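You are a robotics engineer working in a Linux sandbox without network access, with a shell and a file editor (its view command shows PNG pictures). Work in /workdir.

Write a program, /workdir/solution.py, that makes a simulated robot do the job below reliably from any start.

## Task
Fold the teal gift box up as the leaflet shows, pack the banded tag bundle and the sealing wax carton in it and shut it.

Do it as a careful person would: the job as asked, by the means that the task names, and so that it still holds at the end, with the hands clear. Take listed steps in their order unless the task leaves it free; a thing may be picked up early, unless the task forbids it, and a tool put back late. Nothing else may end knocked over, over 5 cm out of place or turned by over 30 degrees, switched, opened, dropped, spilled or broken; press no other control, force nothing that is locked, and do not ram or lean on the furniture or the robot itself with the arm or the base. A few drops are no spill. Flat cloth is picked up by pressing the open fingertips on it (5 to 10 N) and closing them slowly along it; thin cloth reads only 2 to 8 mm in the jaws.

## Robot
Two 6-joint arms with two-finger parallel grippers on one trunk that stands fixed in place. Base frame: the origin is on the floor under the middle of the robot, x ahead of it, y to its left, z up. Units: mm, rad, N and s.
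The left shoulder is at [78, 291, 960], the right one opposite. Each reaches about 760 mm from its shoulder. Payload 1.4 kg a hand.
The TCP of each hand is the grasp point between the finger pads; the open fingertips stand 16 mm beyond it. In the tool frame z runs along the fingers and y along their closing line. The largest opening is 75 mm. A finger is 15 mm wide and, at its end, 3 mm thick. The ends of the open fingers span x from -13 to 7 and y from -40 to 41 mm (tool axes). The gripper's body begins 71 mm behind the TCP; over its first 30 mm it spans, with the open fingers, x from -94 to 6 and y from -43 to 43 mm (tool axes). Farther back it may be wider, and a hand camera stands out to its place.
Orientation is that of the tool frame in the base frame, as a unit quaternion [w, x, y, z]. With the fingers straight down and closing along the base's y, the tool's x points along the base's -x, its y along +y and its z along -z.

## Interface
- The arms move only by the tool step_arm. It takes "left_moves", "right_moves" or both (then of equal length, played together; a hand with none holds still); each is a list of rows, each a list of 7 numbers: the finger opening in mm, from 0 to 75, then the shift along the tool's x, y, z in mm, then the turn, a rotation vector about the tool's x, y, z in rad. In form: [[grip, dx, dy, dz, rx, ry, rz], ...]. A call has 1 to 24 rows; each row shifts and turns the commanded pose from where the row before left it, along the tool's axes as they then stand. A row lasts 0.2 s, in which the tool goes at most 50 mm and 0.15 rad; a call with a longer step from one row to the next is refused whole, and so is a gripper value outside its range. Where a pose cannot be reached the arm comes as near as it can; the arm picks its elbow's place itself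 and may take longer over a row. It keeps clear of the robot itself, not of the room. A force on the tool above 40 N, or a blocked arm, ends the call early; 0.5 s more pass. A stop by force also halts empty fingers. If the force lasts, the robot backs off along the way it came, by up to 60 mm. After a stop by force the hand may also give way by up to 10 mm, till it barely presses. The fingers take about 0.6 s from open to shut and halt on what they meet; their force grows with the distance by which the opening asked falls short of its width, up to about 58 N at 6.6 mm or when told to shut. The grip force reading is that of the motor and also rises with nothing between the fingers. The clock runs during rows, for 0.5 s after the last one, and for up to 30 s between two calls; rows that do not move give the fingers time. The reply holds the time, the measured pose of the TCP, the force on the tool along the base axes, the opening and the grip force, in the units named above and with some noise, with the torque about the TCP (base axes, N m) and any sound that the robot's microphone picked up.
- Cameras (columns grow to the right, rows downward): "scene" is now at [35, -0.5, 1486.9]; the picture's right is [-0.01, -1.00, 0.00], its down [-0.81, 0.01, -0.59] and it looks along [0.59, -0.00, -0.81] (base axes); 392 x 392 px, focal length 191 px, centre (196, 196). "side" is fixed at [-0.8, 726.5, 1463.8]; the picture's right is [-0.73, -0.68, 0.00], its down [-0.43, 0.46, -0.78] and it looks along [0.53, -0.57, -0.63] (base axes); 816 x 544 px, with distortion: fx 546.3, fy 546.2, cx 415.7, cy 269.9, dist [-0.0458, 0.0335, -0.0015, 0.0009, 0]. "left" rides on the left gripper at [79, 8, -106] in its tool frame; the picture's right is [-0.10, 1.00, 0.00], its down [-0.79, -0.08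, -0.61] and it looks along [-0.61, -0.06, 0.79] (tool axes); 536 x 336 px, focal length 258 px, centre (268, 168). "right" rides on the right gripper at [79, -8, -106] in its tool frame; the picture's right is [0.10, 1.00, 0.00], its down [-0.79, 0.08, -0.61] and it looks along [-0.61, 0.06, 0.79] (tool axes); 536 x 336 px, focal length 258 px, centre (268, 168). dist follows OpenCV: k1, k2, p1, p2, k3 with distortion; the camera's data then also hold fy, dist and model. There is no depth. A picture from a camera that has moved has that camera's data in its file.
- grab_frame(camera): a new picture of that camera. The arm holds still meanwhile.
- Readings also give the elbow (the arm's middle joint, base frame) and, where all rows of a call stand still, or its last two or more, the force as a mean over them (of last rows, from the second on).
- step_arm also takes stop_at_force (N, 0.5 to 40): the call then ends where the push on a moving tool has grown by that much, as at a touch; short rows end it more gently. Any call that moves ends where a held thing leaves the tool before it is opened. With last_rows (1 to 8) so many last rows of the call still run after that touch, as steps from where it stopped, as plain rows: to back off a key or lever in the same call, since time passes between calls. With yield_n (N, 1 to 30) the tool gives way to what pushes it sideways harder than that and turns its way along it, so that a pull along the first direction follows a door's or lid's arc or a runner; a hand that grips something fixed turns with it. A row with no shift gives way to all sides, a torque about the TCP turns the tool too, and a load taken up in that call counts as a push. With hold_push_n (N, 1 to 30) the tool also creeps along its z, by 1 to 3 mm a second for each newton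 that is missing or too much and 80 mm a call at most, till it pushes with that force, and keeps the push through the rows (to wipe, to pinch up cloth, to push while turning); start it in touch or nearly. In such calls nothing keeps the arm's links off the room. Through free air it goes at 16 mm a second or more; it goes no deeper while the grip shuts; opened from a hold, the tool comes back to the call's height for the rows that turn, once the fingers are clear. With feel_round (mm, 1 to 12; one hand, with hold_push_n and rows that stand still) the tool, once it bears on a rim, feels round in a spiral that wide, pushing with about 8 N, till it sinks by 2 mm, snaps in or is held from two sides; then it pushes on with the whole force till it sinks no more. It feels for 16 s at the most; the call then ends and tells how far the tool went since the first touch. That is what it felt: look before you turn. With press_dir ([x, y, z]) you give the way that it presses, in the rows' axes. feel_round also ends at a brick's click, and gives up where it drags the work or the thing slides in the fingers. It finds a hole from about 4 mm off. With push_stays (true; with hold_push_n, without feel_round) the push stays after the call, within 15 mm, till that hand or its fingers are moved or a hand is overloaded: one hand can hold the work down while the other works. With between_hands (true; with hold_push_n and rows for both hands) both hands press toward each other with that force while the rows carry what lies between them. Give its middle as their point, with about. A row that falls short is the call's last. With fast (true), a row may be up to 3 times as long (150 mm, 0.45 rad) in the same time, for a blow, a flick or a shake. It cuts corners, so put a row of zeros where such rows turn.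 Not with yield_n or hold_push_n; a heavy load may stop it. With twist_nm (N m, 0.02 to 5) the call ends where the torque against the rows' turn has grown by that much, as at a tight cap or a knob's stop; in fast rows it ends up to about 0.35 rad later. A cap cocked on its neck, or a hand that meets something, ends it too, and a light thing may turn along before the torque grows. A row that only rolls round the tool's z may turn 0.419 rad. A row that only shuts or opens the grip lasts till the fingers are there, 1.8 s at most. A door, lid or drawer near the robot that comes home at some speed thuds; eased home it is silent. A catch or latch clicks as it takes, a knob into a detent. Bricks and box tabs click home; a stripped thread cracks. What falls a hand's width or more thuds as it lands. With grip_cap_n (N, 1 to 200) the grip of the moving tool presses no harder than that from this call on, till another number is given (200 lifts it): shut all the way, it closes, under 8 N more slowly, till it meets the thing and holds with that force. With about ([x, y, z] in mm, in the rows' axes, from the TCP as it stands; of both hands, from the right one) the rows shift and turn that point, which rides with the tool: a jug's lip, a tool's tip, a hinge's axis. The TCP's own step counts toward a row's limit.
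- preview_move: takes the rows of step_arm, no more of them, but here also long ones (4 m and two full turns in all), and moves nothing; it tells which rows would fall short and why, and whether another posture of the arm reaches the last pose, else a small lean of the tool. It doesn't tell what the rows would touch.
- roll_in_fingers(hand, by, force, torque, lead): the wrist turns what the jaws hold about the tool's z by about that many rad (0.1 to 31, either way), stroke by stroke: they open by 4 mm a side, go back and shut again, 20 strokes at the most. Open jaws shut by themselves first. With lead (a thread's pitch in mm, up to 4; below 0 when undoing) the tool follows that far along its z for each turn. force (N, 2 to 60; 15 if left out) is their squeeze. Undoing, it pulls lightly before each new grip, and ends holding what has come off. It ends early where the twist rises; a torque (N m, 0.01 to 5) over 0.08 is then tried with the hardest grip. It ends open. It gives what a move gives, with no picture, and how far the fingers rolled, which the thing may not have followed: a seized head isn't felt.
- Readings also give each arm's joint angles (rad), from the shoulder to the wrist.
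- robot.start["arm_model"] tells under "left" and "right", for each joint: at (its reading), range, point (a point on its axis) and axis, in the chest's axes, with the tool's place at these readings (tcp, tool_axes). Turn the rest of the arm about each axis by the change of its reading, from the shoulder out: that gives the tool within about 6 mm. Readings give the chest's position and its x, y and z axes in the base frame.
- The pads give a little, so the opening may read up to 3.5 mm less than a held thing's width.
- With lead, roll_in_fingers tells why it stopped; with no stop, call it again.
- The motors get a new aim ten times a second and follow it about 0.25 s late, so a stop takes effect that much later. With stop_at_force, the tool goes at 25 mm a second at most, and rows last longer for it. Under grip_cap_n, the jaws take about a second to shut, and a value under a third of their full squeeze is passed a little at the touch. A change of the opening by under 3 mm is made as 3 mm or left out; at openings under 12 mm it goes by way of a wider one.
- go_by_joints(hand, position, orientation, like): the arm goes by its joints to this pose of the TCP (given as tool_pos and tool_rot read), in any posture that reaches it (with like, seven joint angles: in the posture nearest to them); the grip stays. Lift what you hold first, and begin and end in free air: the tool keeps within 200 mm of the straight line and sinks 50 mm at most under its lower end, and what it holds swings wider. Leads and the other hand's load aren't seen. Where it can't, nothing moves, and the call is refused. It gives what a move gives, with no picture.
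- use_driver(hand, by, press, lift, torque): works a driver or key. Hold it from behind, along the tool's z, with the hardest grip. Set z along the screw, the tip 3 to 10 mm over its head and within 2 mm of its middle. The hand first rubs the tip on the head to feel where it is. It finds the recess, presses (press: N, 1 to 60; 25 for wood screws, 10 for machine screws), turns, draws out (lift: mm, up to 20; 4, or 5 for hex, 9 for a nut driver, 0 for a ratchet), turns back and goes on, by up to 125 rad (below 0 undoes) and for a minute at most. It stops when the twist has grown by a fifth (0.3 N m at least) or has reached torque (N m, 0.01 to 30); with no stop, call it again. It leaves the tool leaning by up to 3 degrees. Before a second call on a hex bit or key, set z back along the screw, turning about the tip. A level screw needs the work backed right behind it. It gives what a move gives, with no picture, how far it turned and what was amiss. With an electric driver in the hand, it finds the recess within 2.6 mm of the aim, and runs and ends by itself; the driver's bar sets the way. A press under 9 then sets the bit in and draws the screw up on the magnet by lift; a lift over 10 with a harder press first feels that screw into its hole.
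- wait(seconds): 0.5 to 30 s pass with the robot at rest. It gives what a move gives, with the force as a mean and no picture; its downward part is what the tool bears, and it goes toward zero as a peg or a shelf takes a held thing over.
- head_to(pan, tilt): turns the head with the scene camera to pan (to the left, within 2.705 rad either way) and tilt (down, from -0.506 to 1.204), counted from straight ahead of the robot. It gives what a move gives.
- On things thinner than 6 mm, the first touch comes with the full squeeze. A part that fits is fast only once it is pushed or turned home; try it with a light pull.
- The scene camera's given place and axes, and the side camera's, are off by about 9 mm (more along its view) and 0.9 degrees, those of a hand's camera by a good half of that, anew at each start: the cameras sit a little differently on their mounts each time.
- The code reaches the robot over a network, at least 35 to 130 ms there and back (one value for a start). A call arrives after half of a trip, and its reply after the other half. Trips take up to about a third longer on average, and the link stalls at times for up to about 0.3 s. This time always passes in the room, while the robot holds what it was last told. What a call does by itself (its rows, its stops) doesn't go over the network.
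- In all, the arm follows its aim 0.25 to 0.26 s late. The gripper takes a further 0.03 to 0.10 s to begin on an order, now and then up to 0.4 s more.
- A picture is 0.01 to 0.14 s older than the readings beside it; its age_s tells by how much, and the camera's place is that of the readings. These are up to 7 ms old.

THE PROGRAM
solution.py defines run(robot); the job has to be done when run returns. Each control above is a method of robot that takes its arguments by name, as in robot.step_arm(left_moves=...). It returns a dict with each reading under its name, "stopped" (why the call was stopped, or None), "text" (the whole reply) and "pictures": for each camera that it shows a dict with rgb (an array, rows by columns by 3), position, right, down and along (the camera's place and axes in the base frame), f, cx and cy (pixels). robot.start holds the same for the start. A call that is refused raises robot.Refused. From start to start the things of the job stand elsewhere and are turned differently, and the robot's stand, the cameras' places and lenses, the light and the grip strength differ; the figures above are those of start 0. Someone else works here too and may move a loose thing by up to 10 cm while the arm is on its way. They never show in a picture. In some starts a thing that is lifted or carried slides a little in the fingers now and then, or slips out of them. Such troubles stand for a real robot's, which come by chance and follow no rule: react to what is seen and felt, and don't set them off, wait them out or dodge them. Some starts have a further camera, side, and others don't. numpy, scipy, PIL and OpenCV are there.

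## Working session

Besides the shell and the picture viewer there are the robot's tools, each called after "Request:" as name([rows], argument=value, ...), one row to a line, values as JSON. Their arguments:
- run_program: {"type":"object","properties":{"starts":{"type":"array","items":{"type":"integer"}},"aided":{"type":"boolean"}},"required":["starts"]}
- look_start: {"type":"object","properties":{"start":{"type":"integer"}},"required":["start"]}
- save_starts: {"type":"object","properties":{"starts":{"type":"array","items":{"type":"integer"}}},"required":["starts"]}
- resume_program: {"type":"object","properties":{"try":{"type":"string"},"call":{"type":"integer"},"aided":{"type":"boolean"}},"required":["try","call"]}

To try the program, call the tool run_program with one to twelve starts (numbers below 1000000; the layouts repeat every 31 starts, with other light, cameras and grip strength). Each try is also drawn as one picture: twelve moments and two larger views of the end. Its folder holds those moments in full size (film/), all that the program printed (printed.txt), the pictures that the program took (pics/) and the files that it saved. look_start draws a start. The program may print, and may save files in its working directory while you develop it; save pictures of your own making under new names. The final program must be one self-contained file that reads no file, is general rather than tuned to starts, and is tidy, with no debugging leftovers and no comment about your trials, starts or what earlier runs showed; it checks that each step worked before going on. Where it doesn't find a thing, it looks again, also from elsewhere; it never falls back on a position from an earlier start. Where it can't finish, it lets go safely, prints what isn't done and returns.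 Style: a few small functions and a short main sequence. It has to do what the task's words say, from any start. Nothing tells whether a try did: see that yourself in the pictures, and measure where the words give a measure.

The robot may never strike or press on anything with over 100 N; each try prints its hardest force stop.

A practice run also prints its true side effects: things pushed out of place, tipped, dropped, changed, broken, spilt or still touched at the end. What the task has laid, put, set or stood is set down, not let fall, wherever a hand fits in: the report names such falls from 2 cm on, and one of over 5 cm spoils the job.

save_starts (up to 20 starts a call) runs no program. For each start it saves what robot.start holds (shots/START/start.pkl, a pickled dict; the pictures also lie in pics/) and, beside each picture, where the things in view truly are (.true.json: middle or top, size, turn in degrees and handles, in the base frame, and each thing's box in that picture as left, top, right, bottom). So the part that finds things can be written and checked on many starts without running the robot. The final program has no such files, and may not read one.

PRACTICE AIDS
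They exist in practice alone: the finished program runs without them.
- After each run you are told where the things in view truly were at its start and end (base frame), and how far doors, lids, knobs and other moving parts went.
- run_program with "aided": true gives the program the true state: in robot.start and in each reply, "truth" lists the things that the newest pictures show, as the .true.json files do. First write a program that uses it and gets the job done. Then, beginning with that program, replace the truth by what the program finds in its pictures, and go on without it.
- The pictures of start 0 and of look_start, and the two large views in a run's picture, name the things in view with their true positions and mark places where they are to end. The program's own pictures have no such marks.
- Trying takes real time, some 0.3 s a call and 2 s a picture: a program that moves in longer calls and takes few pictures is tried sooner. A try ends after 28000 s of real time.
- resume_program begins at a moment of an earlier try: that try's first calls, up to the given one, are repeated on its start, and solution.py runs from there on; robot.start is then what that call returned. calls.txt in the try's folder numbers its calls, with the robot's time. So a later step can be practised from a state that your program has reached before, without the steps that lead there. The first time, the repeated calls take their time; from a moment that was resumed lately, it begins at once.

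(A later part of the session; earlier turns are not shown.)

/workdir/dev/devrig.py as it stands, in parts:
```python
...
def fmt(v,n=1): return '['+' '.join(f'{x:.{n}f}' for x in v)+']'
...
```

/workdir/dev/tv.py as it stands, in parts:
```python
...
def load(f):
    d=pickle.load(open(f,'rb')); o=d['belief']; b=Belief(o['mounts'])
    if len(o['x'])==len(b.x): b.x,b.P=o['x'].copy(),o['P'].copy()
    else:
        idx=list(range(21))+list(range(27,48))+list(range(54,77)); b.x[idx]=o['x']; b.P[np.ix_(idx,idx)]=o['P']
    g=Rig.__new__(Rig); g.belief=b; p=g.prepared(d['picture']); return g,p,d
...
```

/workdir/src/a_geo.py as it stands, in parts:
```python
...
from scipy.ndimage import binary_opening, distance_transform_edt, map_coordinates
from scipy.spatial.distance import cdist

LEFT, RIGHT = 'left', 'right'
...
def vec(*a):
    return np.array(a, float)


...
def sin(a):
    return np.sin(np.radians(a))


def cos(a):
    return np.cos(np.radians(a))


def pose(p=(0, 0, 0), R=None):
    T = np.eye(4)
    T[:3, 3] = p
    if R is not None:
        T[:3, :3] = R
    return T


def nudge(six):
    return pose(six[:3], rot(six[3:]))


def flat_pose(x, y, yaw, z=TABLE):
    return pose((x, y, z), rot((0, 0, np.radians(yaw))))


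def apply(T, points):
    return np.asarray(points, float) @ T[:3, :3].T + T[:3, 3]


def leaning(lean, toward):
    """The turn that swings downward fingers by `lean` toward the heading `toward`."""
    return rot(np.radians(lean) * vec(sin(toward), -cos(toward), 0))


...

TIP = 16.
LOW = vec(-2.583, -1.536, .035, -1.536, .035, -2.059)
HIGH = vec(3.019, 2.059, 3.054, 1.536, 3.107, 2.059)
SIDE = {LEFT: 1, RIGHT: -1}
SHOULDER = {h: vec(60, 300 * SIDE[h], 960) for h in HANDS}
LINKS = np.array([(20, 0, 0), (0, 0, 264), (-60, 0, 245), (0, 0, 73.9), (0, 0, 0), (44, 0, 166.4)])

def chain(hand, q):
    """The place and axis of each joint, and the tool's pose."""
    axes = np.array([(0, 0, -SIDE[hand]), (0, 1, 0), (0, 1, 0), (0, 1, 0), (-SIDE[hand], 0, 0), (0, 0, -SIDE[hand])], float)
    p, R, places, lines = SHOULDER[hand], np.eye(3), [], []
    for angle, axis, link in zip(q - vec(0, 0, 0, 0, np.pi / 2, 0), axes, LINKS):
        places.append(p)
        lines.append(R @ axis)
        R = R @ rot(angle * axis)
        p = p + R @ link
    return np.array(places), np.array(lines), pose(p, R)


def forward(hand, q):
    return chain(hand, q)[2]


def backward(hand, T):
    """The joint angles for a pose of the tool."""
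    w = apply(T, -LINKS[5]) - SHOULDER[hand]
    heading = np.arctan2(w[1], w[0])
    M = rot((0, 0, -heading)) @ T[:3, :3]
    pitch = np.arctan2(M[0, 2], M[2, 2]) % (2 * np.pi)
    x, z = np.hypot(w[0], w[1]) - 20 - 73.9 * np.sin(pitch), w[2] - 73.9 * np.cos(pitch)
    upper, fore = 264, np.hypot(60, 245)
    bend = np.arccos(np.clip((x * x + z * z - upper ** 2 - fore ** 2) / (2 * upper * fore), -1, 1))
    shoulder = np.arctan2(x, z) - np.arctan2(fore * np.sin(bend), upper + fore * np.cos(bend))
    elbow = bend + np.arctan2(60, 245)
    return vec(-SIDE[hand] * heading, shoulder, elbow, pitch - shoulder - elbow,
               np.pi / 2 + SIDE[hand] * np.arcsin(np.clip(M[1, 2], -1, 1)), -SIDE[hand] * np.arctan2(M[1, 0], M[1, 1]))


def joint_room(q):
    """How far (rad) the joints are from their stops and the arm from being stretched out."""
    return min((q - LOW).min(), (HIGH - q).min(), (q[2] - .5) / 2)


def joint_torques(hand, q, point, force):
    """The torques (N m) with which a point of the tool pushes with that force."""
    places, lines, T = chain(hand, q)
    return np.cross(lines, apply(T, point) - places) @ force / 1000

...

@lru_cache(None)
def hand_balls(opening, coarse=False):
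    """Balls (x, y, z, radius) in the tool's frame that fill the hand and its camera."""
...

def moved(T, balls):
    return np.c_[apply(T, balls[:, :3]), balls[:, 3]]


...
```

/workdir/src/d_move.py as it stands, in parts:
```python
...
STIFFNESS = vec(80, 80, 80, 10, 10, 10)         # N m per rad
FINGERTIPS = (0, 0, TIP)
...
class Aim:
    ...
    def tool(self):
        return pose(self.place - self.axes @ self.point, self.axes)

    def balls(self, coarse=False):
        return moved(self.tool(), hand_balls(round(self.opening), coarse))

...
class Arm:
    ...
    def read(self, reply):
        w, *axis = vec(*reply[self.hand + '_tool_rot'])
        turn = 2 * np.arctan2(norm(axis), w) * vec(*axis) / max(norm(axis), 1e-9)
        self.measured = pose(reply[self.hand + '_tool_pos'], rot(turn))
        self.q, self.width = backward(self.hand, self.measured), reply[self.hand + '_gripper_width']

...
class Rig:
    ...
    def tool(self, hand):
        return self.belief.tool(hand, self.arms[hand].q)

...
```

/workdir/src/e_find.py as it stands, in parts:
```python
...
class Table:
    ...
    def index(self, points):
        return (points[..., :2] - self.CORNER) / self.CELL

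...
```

```bash
cd /workdir; cat dev/x_tuck.py dev/fake.py dev/b.sh dev/o.py dev/top.py dev/sheet.py dev/dump.py; ls runs | tail -50 | tr '\n' ' '
```

```text
STATE='/workdir/runs/046_start12/state503.pkl'
def backstop(g,hand=RIGHT):
    c=[]
    for flip,lean,side in product((0,1),(45,52),(0,15,-15,30,-30)):
        a=Aim((0,-97,32),hand_axes(180*flip,lean,90+side),70); r=room(g,hand,[a,a.shifted(0,-15,50)])
        c.append((min(r,.15)-abs(side)*.003,flip,lean,side,a))
    best=max(c,key=lambda x:x[0]); print('backstop',best[:4]); a=best[4]
    g.travel(hand,a.shifted(0,-15,0)); g.go({hand:[a.shifted(0,-15,30)]}); g.belief.unsettle(2,1); g.look(hand)
    g.go({hand:[a.shifted(0,-15,0),a.but(pace=10)]},tag='stop'); return a
def flap_aims(g,pitch,flip):
    s=-1 if flip else 1; flap=g.belief.angles()['flap']; b0=g.belief.angles()['back']
    def at(psi,w,r=12,pace=30):
        F=panel_frames(lid_at(g,0,psi))['flap']
        return Aim(apply(F,(0,300.6+r+7.5*abs(sin(pitch)),0)),hand_axes(90+180*flip,min(psi+flap-90,55),90,pitch*s),w,pace=pace)
    return dict(above=at(0,40,60),down=at(0,40,pace=20),shut=at(0,0),up=[at(p,0) for p in(15,30,45,65)]+still(at(65,0),12)+[at(50,0),at(36,0)],off=[at(36,40)]*2+[at(36,40,70)])
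def crease_lid(g,hand=LEFT):
    b=g.belief; other=OTHER[hand]; c=[]
    for pitch,flip in product((0,10,-10,20,-20,30,-30),(0,1)):
        A=flap_aims(g,pitch,flip); r=room(g,hand,[A['above'],A['down'],A['up'][3],A['off'][-1]]); c.append((min(r,.15)-abs(pitch)*.003,pitch,flip,round(r,2)))
    print('flap',max(c)); plan=max(c)[1:3]; A=flap_aims(g,*plan)
    g.travel(hand,A['above']); g.go({hand:[A['above']]}); g.look(hand)
    busy=np.vstack([arm_of(g,hand,a) for a in (A['up'][3],A['off'][-1])]); best=(-1e9,); frames=[panel_frames(lid_at(g,0,65))]
    for place in((0,112),(0,122),(-30,118),(30,118)):
        for key,axes in orientations(g,other,place,rolls=(-90,-60,-30,0,30,60,90),leans=(30,40,50),sides=(-20,0,20,40)):
            a=Aim((*place,4),axes,0,push=(0,0,-9)); r=room(g,other,[a,a.shifted(0,0,70).but(push=(0,0,0))])
            if r<.05: continue
            cl=min(box_gap(a.balls(True),F,('base','back')) for F in frames); G=gap(arm_of(g,other,a),busy)
            s=min(r,.15)*30+min(cl,12)-key[1]*.08+min(G-60,0)*.5
            if s>best[0]: best=(s,a,f'hold {place} {key} r{r:.2f} c{cl:.0f} G{G:.0f}')
    print(best[2]); hold(g,other,best[1]); A=flap_aims(g,*plan)
    g.go({hand:[A['down']]}); g.go({hand:[A['shut']]},grip_cap_n=25,tag='pinch'); g.go({hand:A['up'][:-2]},tag='up'); show(g,LIDS)
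    g.go({hand:A['up'][-2:]}); g.go({hand:A['off']},grip_cap_n=200); b.expect('back',0,2); b.expect('lid',30,5); g.look('scene'); show(g,LIDS); g.mark()


def unfold(g,hand=LEFT):
    b=g.belief; c=[]
    def aims(pitch,flip):
        s=-1 if flip else 1
        def at(l,f,w,r=14,pace=25):
            F=panel_frames({**lid_at(g,0,l),'flap':f})['flap']
            return Aim(apply(F,(0,300.6+r+7.5*abs(sin(pitch)),0)),hand_axes(90+180*flip,l+f-90,90,pitch*s),w,pace=pace)
        return dict(above=at(27,101,40,55),down=at(27,101,40),shut=at(27,101,0),un=[at(22,70,0),at(20,34,0)]+still(at(20,34,0),14)+[at(25,62,0)],off=[at(25,62,40)]*2+[at(25,62,40,70)])
    for pitch,flip in product((0,10,-10,20,-20,30,-30),(0,1)):
        A=aims(pitch,flip); r=room(g,hand,[A['above'],A['down'],A['un'][1],A['off'][-1]]); c.append((min(r,.15)-abs(pitch)*.003,pitch,flip,round(r,2)))
    print(max(c)); A=aims(*max(c)[1:3])
    g.go({hand:[A['above'],A['down']]}); g.go({hand:[A['shut']]},grip_cap_n=45,tag='pinch'); g.go({hand:A['un'][:-1]},tag='un'); show(g,LIDS)
    g.go({hand:A['un'][-1:]}); g.go({hand:A['off']},grip_cap_n=200); g.look('scene'); show(g,LIDS); g.mark()
def servo(g,hand,aim,axis,others={},gain=.2,tries=3):
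    for _ in range(tries):
        short=(aim.place-apply(inv(g.belief.box())@g.tool(hand),aim.point))@axis
        if abs(short)<2: break
        aim=aim.but(push=aim.push+vec(*axis)*np.clip(gain*short,-3,3)); g.go({hand:[aim],**others},tag='servo')
    return aim
def main(g):
    hand=LEFT; other=RIGHT; b=g.belief; c=[]
    l0=23; b.expect('flap',70,1)
    def aims(pitch,flip):
        def at(bk,l,s,tilt,f=0,pace=15):
            a=touching('lid',lid_at(g,bk,l),(0,137.6+s),hand_axes(90+180*flip,tilt,-90,pitch*(-1 if flip else 1)),0,5,drop=np.clip((65-bk-l)*.6,0,22))[0]
            return a.but(push=f*vec(0,-sin(bk+l),cos(bk+l)),pace=pace)
        first=[at(0,l0,140,48,0,25),at(12,35,130,48,0,25),at(28,40,110,48,1,25),at(42,30,50,48,2,25),at(55,30,16,48,3)]
        return dict(above=first[0].shifted(0,25,0),first=first,up=[at(72,32,14,48,4),at(90,32,14,48,5)]+still(at(90,32,14,48,5),6),
          enter=[at(90,45,28,42,4,8),at(90,56,34,35,4.5,6)],low=lambda l,f: at(88,l,34,28,0,6).but(push=vec(*f)))
    for pitch,flip in product((0,15,-15,30,-30,-45,45),(0,1)):
        A=aims(pitch,flip); r=room(g,hand,[A['above'].shifted(0,15,45),A['first'][0],A['first'][2],A['first'][-1],A['enter'][0],A['low'](90,(0,0,-10))]); c.append((min(r,.15)-abs(pitch)*.003,pitch,flip,round(r,2)))
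    print('shut',max(c)); A=aims(*max(c)[1:3])
    low=A['low']
    c=[]; b.expect('back',90,1); b.expect('lid',54,1)
    def tuck(flip,pitch,side):
        ang=b.angles(); f0=ang['flap']; psi=ang['back']+ang['lid']
        def at(th,f,r=26):
            a,out,back=touching('flap',{**ang,'lid':180-th-ang['back'],'flap':f},(0,300.6+r),hand_axes(90+180*flip,52,90+side,pitch),0)
            d=vec(0,86.6,52.4)-a.place; return a.but(push=d/norm(d)*3*max(f-f0,0)/r,pace=8),back
        a,back=at(180-psi,f0)
        return dict(near=a.but(place=a.place+back*18,pace=30),push=[a,at(31,max(85,f0+5))[0],at(29,97)[0],at(28,106)[0]],down=[at(20,105)[0],at(12,101)[0]])
    for flip,pitch,side in product((0,1),(0,15,-15),(0,-15,15)):
        T=tuck(flip,pitch,side); r=room(g,other,[T['near'],T['push'][-1],T['down'][-1]]); c.append((min(r,.15)-abs(pitch)*.003-abs(side)*.002,flip,pitch,side,round(r,2)))
    print('tuck',max(c)); plan=max(c)[1:4]; T=tuck(*plan)
    L=[low(l,(0,-.5*a.push[1],-5.5-.2*a.push[1])) for l,a in zip((62,63,65,66),T['push'])]
    [(g.go({hand:[l],other:[t]},tag='push'),show(g,LIDS)) for l,t in zip(L,T['push'])]; a=servo(g,other,T['push'][-1],(0,1,0)); show(g,LIDS); g.picture(other); g.mark()
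    more=a.push-T['push'][-1].push; d=T['down'][-1]; d=d.but(push=d.push+more+(0,0,-1))
    g.go({hand:[low(72,L[-1].push+(0,0,-1))],other:[T['down'][0].but(push=T['down'][0].push+more)]},tag='down'); show(g,LIDS)
    g.go({hand:[low(80,L[-1].push+(0,0,-2))],other:[d]},tag='down'); show(g,LIDS); g.picture(other); g.mark()
    g.go({hand:[low(82,(0,-1,-9))]*2,other:[d.but(push=(0,0,0)).shifted(0,-10,2),d.but(push=(0,0,0),pace=25).shifted(0,-25,40)]},tag='let'); show(g,LIDS); g.picture(other); g.mark()
    top=Aim((0,-50,57),d.axes,0,push=(0,0,-8),pace=8)
    g.go({hand:[low(84,(0,-1,-9)),low(90,(0,-1,-9))],other:[top.shifted(0,0,45).but(push=(0,0,0),pace=25),top]},tag='home'); g.go({other:still(top,8)}); show(g,LIDS); g.picture(other); g.mark()
    g.go({hand:[low(90,(0,0,0)),low(90,(0,0,0)).but(pace=30).shifted(0,50,90)],other:[top.but(push=(0,0,0)),top.but(push=(0,0,0),pace=30).shifted(0,-70,60)]},tag='off'); show(g,LIDS); g.robot.wait(seconds=4); show(g,LIDS); g.picture(other); g.picture(hand); g.mark()
"""A kinematic stand-in for the robot: checks that a script runs and stays in reach."""
import sys,pickle,os
src=open('/workdir/solution.py').read(); exec(compile(src,'solution.py','exec'))
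from scipy.spatial.transform import Rotation
class Fake:
    class Refused(Exception): pass
    def __init__(s,start):
        s.start=dict(pickle.load(open(f'/workdir/shots/{start}/start.pkl','rb')))
        import json,glob
        s.start['truth']=json.load(open(glob.glob(f'/workdir/shots/{start}/pics/*scene*true.json')[0]))['things']
        s.T={h:pose(s.start[h+'_tool_pos'],Rotation.from_quat(np.roll(s.start[h+'_tool_rot'],-1)).as_matrix()) for h in HANDS}; s.w={h:75 for h in HANDS}; s.t=0
    def reply(s):
        r={'stopped':None,'time':s.t}
        for h in HANDS: r.update({h+'_tool_pos':s.T[h][:3,3],h+'_tool_rot':np.roll(Rotation.from_matrix(s.T[h][:3,:3]).as_quat(),1),h+'_gripper_width':s.w[h],h+'_wrist_force':[0,0,0],h+'_gripper_force':0})
        return r
    def step_arm(s,**kw):
        for h in HANDS:
            for row in kw.get(h+'_moves',[]):
                k=3 if kw.get('fast') else 1
                assert norm(row[1:4])<=50*k and norm(row[4:])<=.15*k and 0<=row[0]<=75,row
                s.T[h]=s.T[h]@nudge(vec(*row[1:])); s.w[h]=row[0]
        s.t+=.5+.2*max(len(kw.get(h+'_moves',[])) for h in HANDS)
        G=gap(*[arm_balls(h,backward(h,s.T[h]),s.w[h]) for h in HANDS])
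        if G<45: print('   GAP',round(G))
        return s.reply()
    def wait(s,seconds): s.t+=seconds; return s.reply()
    def head_to(s,**k): return s.reply()
    def grab_frame(s,camera): return {'pictures':s.start['pictures']}
def nolook(s,camera,picture=None): return True
Dev.look=nolook
os.makedirs('/tmp/fake_start%s'%sys.argv[1],exist_ok=True); os.chdir('/tmp/fake_start%s'%sys.argv[1])
f=Fake(int(sys.argv[1])%31)
if STATE:
    d=pickle.load(open(STATE,'rb')); f.T={h:d['arms'][h]['command'] for h in HANDS}; f.start['truth']=[]
if os.environ.get('PRE'): exec(os.environ['PRE'])
run(f)
#!/bin/bash
cd /workdir; cat src/[a-y]_*.py dev/devrig.py "$@" > solution.py; python3 -m py_compile solution.py && echo built
import sys,json,glob
for _f in sorted(glob.glob('/workdir/src/[a-y]_*.py'))+['/workdir/dev/devrig.py']: exec(compile(open(_f).read(),_f,'exec'))
np.set_printoptions(linewidth=200,suppress=True,precision=2)
exec(open('/workdir/dev/o.py').read())
def start(k):
    s=pickle.load(open(f'/workdir/shots/{k}/start.pkl','rb')); th={t['name']:t for t in json.load(open(glob.glob(f'/workdir/shots/{k}/pics/*scene*true.json')[0]))['things']}
    class R: pass
    r=R(); r.start=s; g=Rig(r); p=dict(s['pictures']['scene'],name='scene',arms={h:(a.q,a.width) for h,a in g.arms.items()}); return g,g.prepared(p),th
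#!/usr/bin/env python3
"""sheet.py out cols scale files..."""
import sys,cv2,numpy as np,os
out,cols,sc=sys.argv[1],int(sys.argv[2]),float(sys.argv[3])
ims=[]
for f in sys.argv[4:]:
    im=cv2.imread(f); k=sc*536/im.shape[1]
    im=cv2.resize(im,None,fx=k,fy=k,interpolation=cv2.INTER_CUBIC if k>1 else cv2.INTER_AREA)
    cv2.putText(im,os.path.basename(f)[:-4],(3,14),0,.5,(0,0,255),1); ims.append(im)
H=max(i.shape[0] for i in ims);W=max(i.shape[1] for i in ims)
ims=[np.pad(i,((0,H-i.shape[0]),(0,W-i.shape[1]),(0,0))) for i in ims]
while len(ims)%cols: ims.append(ims[0]*0)
cv2.imwrite('/workdir/v/'+out+'.png',np.vstack([np.hstack(ims[i:i+cols]) for i in range(0,len(ims),cols)]))
import sys,pickle,cv2
for f in sys.argv[1:]:
    d=pickle.load(open(f,'rb')); p=d['picture']; n='/tmp/'+f.split('/')[-2][:3]+'_'+f[-7:-4]+p['name'][0]+'.png'; cv2.imwrite(n,p['rgb'][...,::-1]); print(n)
010_start60 010_start91 011_start37 011_start6 011_start68 011_start99 012_start37 012_start6 012_start68 013_start37 014_start37 015_start37 016_start37 017_start30 018_start30 019_start30 019_start61 020_start12 021_start12 021_start43 021_start74 022_start12 022_start43 022_start74 023_start12 024_start12 025_start12 026_start12 027_start12 028_start12 029_start12 030_start12 031_start12 032_start12 033_start12 034_start12 035_start12 036_start12 037_start12 038_start12 039_start12 040_start12 041_start12 042_start12 043_start12 044_start12 045_start12 046_start12 047_start12 048_start12 
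```

```bash
cd /workdir; cat > /tmp/l.py <<'E'
exec(open('/workdir/dev/o.py').read())
T=pickle.load(open('/workdir/v/tables.pkl','rb'))
print([ (k,v.get('size')) for k,v in T[0][2].items() if 'teal' not in k])
for k,(t,place,th) in T.items():
    B=inv(flat_pose(*place)); o=''
    for n,v in th.items():
        if 'teal' in n: continue
        c=v.get('centre') or v.get('top'); o+=f" | {n.split()[-1][:5]} {c[0]:.0f},{c[1]:.0f},{v.get('yaw',0):.0f}"
    print(k,fmt(place,0),f"edge {t['edge'][0]+t['edge'][1]*place[1]:.0f}",o)
E
python3 /tmp/l.py
```

```text
[('banded tag bundle', [90.0, 48.0, 16.0]), ('sealing wax carton', [95.0, 42.0, 16.0])]
0 [514 206 -12] edge 354  | bundl 687,-248,28 | carto 644,-157,21
1 [469 156 -18] edge 285  | bundl 564,-96,139 | carto 494,-167,132
2 [405 108 20] edge 259  | bundl 461,-191,178 | carto 453,-291,171
3 [401 239 25] edge 222  | bundl 555,-130,146 | carto 495,-210,139
4 [391 225 9] edge 246  | bundl 605,-25,137 | carto 533,-95,130
5 [473 230 36] edge 237  | bundl 375,-126,-130 | carto 449,-194,-137
6 [328 229 -9] edge 187  | bundl 405,-114,149 | carto 348,-197,142
7 [467 165 30] edge 242  | bundl 579,-235,2 | carto 581,-135,-5
8 [466 173 24] edge 236  | bundl 377,-291,-4 | carto 390,-192,-11 | board 384,-242,-7
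9 [405 114 23] edge 198  | bundl 328,-292,-4 | carto 341,-193,-11 | board 334,-242,-7
10 [361 55 -22] edge 197  | bundl 513,-303,-11 | carto 537,-206,-18 | board 525,-254,-14
11 [500 232 -0] edge 290  | bundl 496,-69,165 | carto 464,-164,158
12 [441 180 9] edge 251  | bundl 447,-126,102 | carto 348,-142,95
13 [400 137 10] edge 262  | bundl 536,-221,6 | carto 531,-121,-1
14 [498 112 6] edge 337  | bundl 751,-150,80 | carto 653,-127,73
15 [468 163 -5] edge 298  | bundl 485,-157,-138 | carto 547,-234,-145
16 [516 263 17] edge 257  | bundl 566,-94,17 | carto 542,3,10
17 [434 144 -17] edge 278  | bundl 632,-139,120 | carto 543,-184,113
18 [464 134 -9] edge 262  | bundl 511,-158,-163 | carto 536,-255,-170 | board 524,-207,-166
19 [486 168 39] edge 291  | bundl 586,-178,-122 | carto 668,-235,-129
20 [363 293 32] edge 198  | bundl 547,-63,163 | carto 512,-157,156
21 [526 118 3] edge 304  | bundl 595,-272,107 | carto 498,-297,100 | board 546,-285,104
22 [422 75 -7] edge 249  | bundl 502,-235,-57 | carto 588,-185,-64
23 [549 102 20] edge 395  | bundl 604,-312,14 | carto 585,-214,7
24 [383 142 36] edge 228  | bundl 478,-210,150 | carto 424,-294,143 | board 451,-252,147
25 [545 130 24] edge 332  | bundl 557,-242,-147 | carto 606,-329,-154
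26 [534 167 22] edge 341  | bundl 604,-166,83 | carto 506,-149,76
27 [532 119 34] edge 345  | bundl 654,-155,100 | carto 554,-168,93
28 [402 126 -26] edge 225  | bundl 479,-286,-43 | carto 551,-217,-50 | board 515,-252,-46
29 [439 69 7] edge 245  | bundl 380,-225,-121 | carto 463,-281,-128 | board 422,-253,-124
30 [402 182 14] edge 203  | bundl 471,-174,-37 | carto 536,-98,-44
```

```bash
cd /workdir; python3 dev/sheet.py a 3 0.9 shots/12/pics/*scene.png shots/14/pics/*scene.png shots/6/pics/*scene.png
```

```text
(no output)
```

View /workdir/v/a.png

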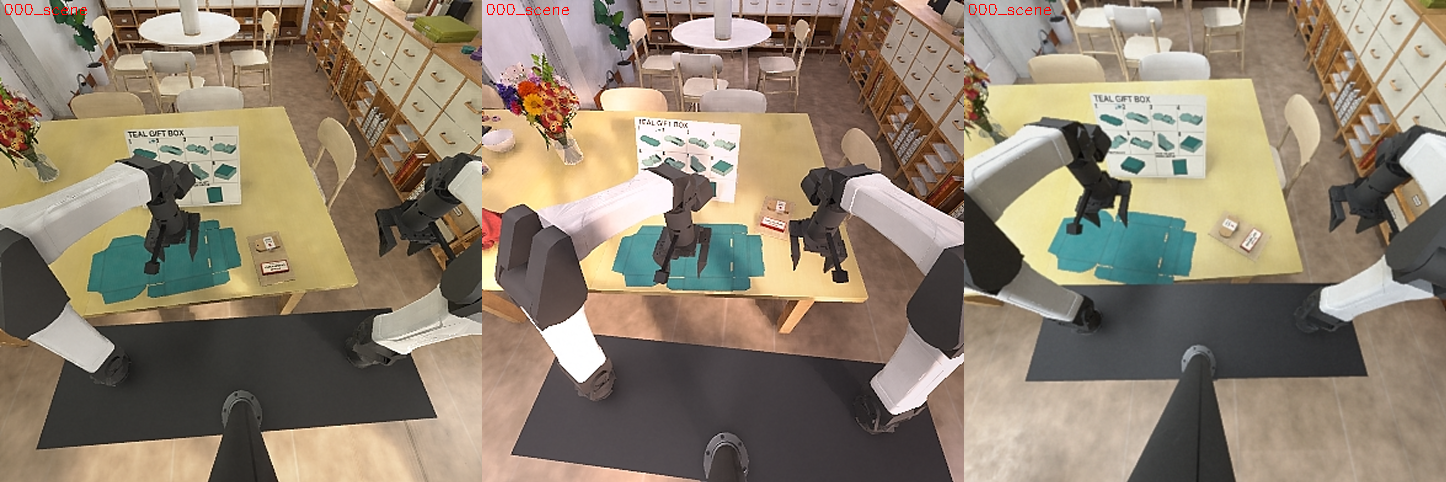

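```bash
cd /workdir; cp -r src old/src2; cp -r dev old/dev2; python3 - <<'E'
s=open('src/a_geo.py').read()
a=s.index('def pose(p='); b=s.index('def nudge')
s=s[:a]+'''def spin(angles, axis):
    """Turns by any array of angles (rad) about one axis."""
    K, a = np.cross(np.eye(3), axis), np.asarray(angles)[..., None, None]
    return np.eye(3) + np.sin(a) * K + (1 - np.cos(a)) * (K @ K)


def pose(p=(0, 0, 0), R=np.eye(3)):
    T = np.zeros((*R.shape[:-2], 4, 4))
    T[..., :3, :3], T[..., :3, 3], T[..., 3, 3] = R, p, 1
    return T


'''+s[b:]
a=s.index('def apply('); b=s.index('def leaning')
s=s[:a]+'''def apply(T, points):
    points = np.asarray(points, float)
    if points.ndim == 1:
        return T[..., :3, :3] @ points + T[..., :3, 3]
    return points @ T[..., :3, :3].swapaxes(-1, -2) + T[..., None, :3, 3]


'''+s[b:]
a=s.index('def chain(hand'); b=s.index('@lru_cache(None)')
s=s[:a]+'''def chain(hand, q):
    """The place and axis of each joint, and the tool's pose. Like all that follows, it takes many postures at once."""
    axes = np.array([(0, 0, -SIDE[hand]), (0, 1, 0), (0, 1, 0), (0, 1, 0), (-SIDE[hand], 0, 0), (0, 0, -SIDE[hand])], float)
    p, R, places, lines = SHOULDER[hand] + 0 * q[..., :3], np.eye(3), [], []
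    for j, (axis, link) in enumerate(zip(axes, LINKS)):
        R = R @ spin(q[..., j] - np.pi / 2 * (j == 4), axis)
        places.append(p)
        lines.append(R @ axis)
        p = p + R @ link
    return np.stack(places, -2), np.stack(lines, -2), pose(p, R)


def forward(hand, q):
    return chain(hand, q)[2]


def backward(hand, T):
    """The joint angles for a pose of the tool."""
    wx, wy, wz = np.moveaxis(apply(T, -LINKS[5]) - SHOULDER[hand], -1, 0)
    heading = np.arctan2(wy, wx)
    M = np.moveaxis(spin(-heading, (0, 0, 1)) @ T[..., :3, :3], (-2, -1), (0, 1))
    pitch = np.arctan2(M[0, 2], M[2, 2]) % (2 * np.pi)
    x, z = np.hypot(wx, wy) - 20 - 73.9 * np.sin(pitch), wz - 73.9 * np.cos(pitch)
    upper, fore = 264, np.hypot(60, 245)
    bend = np.arccos(np.clip((x * x + z * z - upper ** 2 - fore ** 2) / (2 * upper * fore), -1, 1))
    shoulder = np.arctan2(x, z) - np.arctan2(fore * np.sin(bend), upper + fore * np.cos(bend))
    elbow = bend + np.arctan2(60, 245)
    return np.stack([-SIDE[hand] * heading, shoulder, elbow, pitch - shoulder - elbow,
                     np.pi / 2 + SIDE[hand] * np.arcsin(np.clip(M[1, 2], -1, 1)), -SIDE[hand] * np.arctan2(M[1, 0], M[1, 1])], -1)


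def joint_room(q):
    """How far (rad) the joints are from their stops and the arm from being stretched out."""
    return np.minimum(np.minimum(q - LOW, HIGH - q).min(-1), (q[..., 2] - .5) / 2)


def pushing(hand, q, force):
    """The joint angles to ask for so that the fingertips, staying where they are at q, push with that force."""
    places, lines, T = chain(hand, q)
    return q + (np.cross(lines, apply(T, FINGERTIPS)[..., None, :] - places) * force[..., None, :]).sum(-1) / 1000 / STIFFNESS


def weight_torques(hand, q):
    """Roughly what the arm's weight asks of its joints (N m)."""
    places, lines, T = chain(hand, q)
    middles = np.stack([(places[..., 1, :] + places[..., 2, :]) / 2, (places[..., 2, :] + places[..., 3, :]) / 2,
                        places[..., 4, :], apply(T, (-44, 0, -71))], -2)
    borne = np.triu(np.tile(vec(1.2, 1, .5, .7) * .00981, (3, 1)))
    return -np.cross(lines[..., 1:4, :], borne @ middles - borne.sum(1)[:, None] * places[..., 1:4, :])[..., 2]


'''+s[b:]
a=s.index('def moved(')
s=s[:a]+'''def with_radii(points, radii):
    return np.concatenate([points, np.broadcast_to(radii, points.shape[:-1])[..., None]], -1)


def moved(T, balls):
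    return with_radii(apply(T, balls[:, :3]), balls[:, 3])


def arm_balls(hand, q, opening, coarse=True):
    """Balls in the base frame that fill the whole arm: 7 for the upper arm, 9 for forearm and wrist, then the hand."""
    places, lines, T = chain(hand, q)
    _, shoulder, elbow, wrist, yaw, _ = np.moveaxis(places, -2, 0)
    along, across = (wrist - elbow) / np.hypot(60, 245), lines[..., 2, :]
    bent = elbow + 36 * along + 50 * np.cross(along, across)
    links = [a + (b - a) * t for a, b in ((shoulder, elbow), (bent, wrist)) for t in np.linspace(0, 1, 7)]
    links = np.stack([*links, wrist, yaw + 40 * np.cross(yaw - wrist, across) / 73.9], -2)
    return np.concatenate([with_radii(links, [37] * 14 + [42, 36]), moved(T, hand_balls(round(opening), coarse))], -2)


def gap(a, b):
    """The least distance between two sets of balls."""
    squares = (a[..., :3] ** 2).sum(-1)[..., None] + (b[..., :3] ** 2).sum(-1)[..., None, :] - 2 * a[..., :3] @ b[..., :3].swapaxes(-1, -2)
    return (np.sqrt(abs(squares)) - a[..., :, None, 3] - b[..., None, :, 3]).min((-1, -2))


def body_room(hand, balls):
    """By how much an arm keeps more than the needed distance from the robot's platform and from itself."""
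    x, y, z, r = np.moveaxis(balls[..., 14:, :], -1, 0)
    platform = norm(np.maximum([x - 156, abs(y) - 412, abs(z - 826) - 34], 0), axis=0) - r
    foot, hand_part = np.array([(*SHOULDER[hand][:2], z, 45) for z in (880, 920, 960)]), balls[..., 16:, :]
    return np.minimum(platform.min(-1) - 22, np.minimum(gap(hand_part, balls[..., :7, :]), gap(hand_part, foot)) - 20)
'''
s=s.replace("TIP = 16.\n","TIP = 16.\nFINGERTIPS = (0, 0, TIP)\nSTICTION = vec(4, 10, 8, 6, 6, 5) / 1000        # rad by which each joint trails its aim\nSTIFFNESS = vec(80, 80, 80, 10, 10, 10)         # N m per rad\n")
s=s.replace("from scipy.spatial.distance import cdist\n","")
open('src/a_geo.py','w').write(s)
E
cat > /tmp/t.py <<'E'
import numpy as np,time
O={}; exec(open('/workdir/old/src2/a_geo.py').read(),O)
N={}; exec(open('/workdir/src/a_geo.py').read(),N)
q=np.random.rand(5,6)*.5+[0,.5,1.3,.5,1.3,0]
for h in ('left','right'):
  print([abs(N['forward'](h,q)[2]-O['forward'](h,q[2])).max(), abs(N['backward'](h,N['forward'](h,q))-q).max(), abs(N['weight_torques'](h,q)[1]-O['weight_torques'](h,q[1])).max(),abs(N['arm_balls'](h,q,30)[3]-O['arm_balls'](h,q[3],30)).max(), N['body_room'](h,N['arm_balls'](h,q,30))[3]-O['body_room'](h,O['arm_balls'](h,q[3],30))])
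for M in (O,N):
  t=time.time()
  for i in range(300): M['forward'](h,q[0]); M['weight_torques'](h,q[0])
  print((time.time()-t)/300)
q=np.random.rand(20000,6)*.5+[0,.5,1.3,.5,1.3,0]
t=time.time(); T=N['forward'](h,q); print(time.time()-t); N['backward'](h,T); print(time.time()-t); b=N['arm_balls'](h,q,75); print(time.time()-t,b.shape); N['body_room'](h,b); print(time.time()-t)
E
python3 /tmp/t.py
```

```text
[np.float64(5.684341886080802e-14), np.float64(4.440892098500626e-16), np.float64(1.7763568394002505e-15), np.float64(0.0), np.float64(0.0)]
[np.float64(5.684341886080802e-14), np.float64(4.440892098500626e-16), np.float64(1.7763568394002505e-15), np.float64(0.0), np.float64(0.0)]
0.0005403741200764974
0.0006875356038411458
0.04869341850280762
0.05804562568664551
0.21210002899169922 (20000, 54, 4)
0.5419585704803467
```

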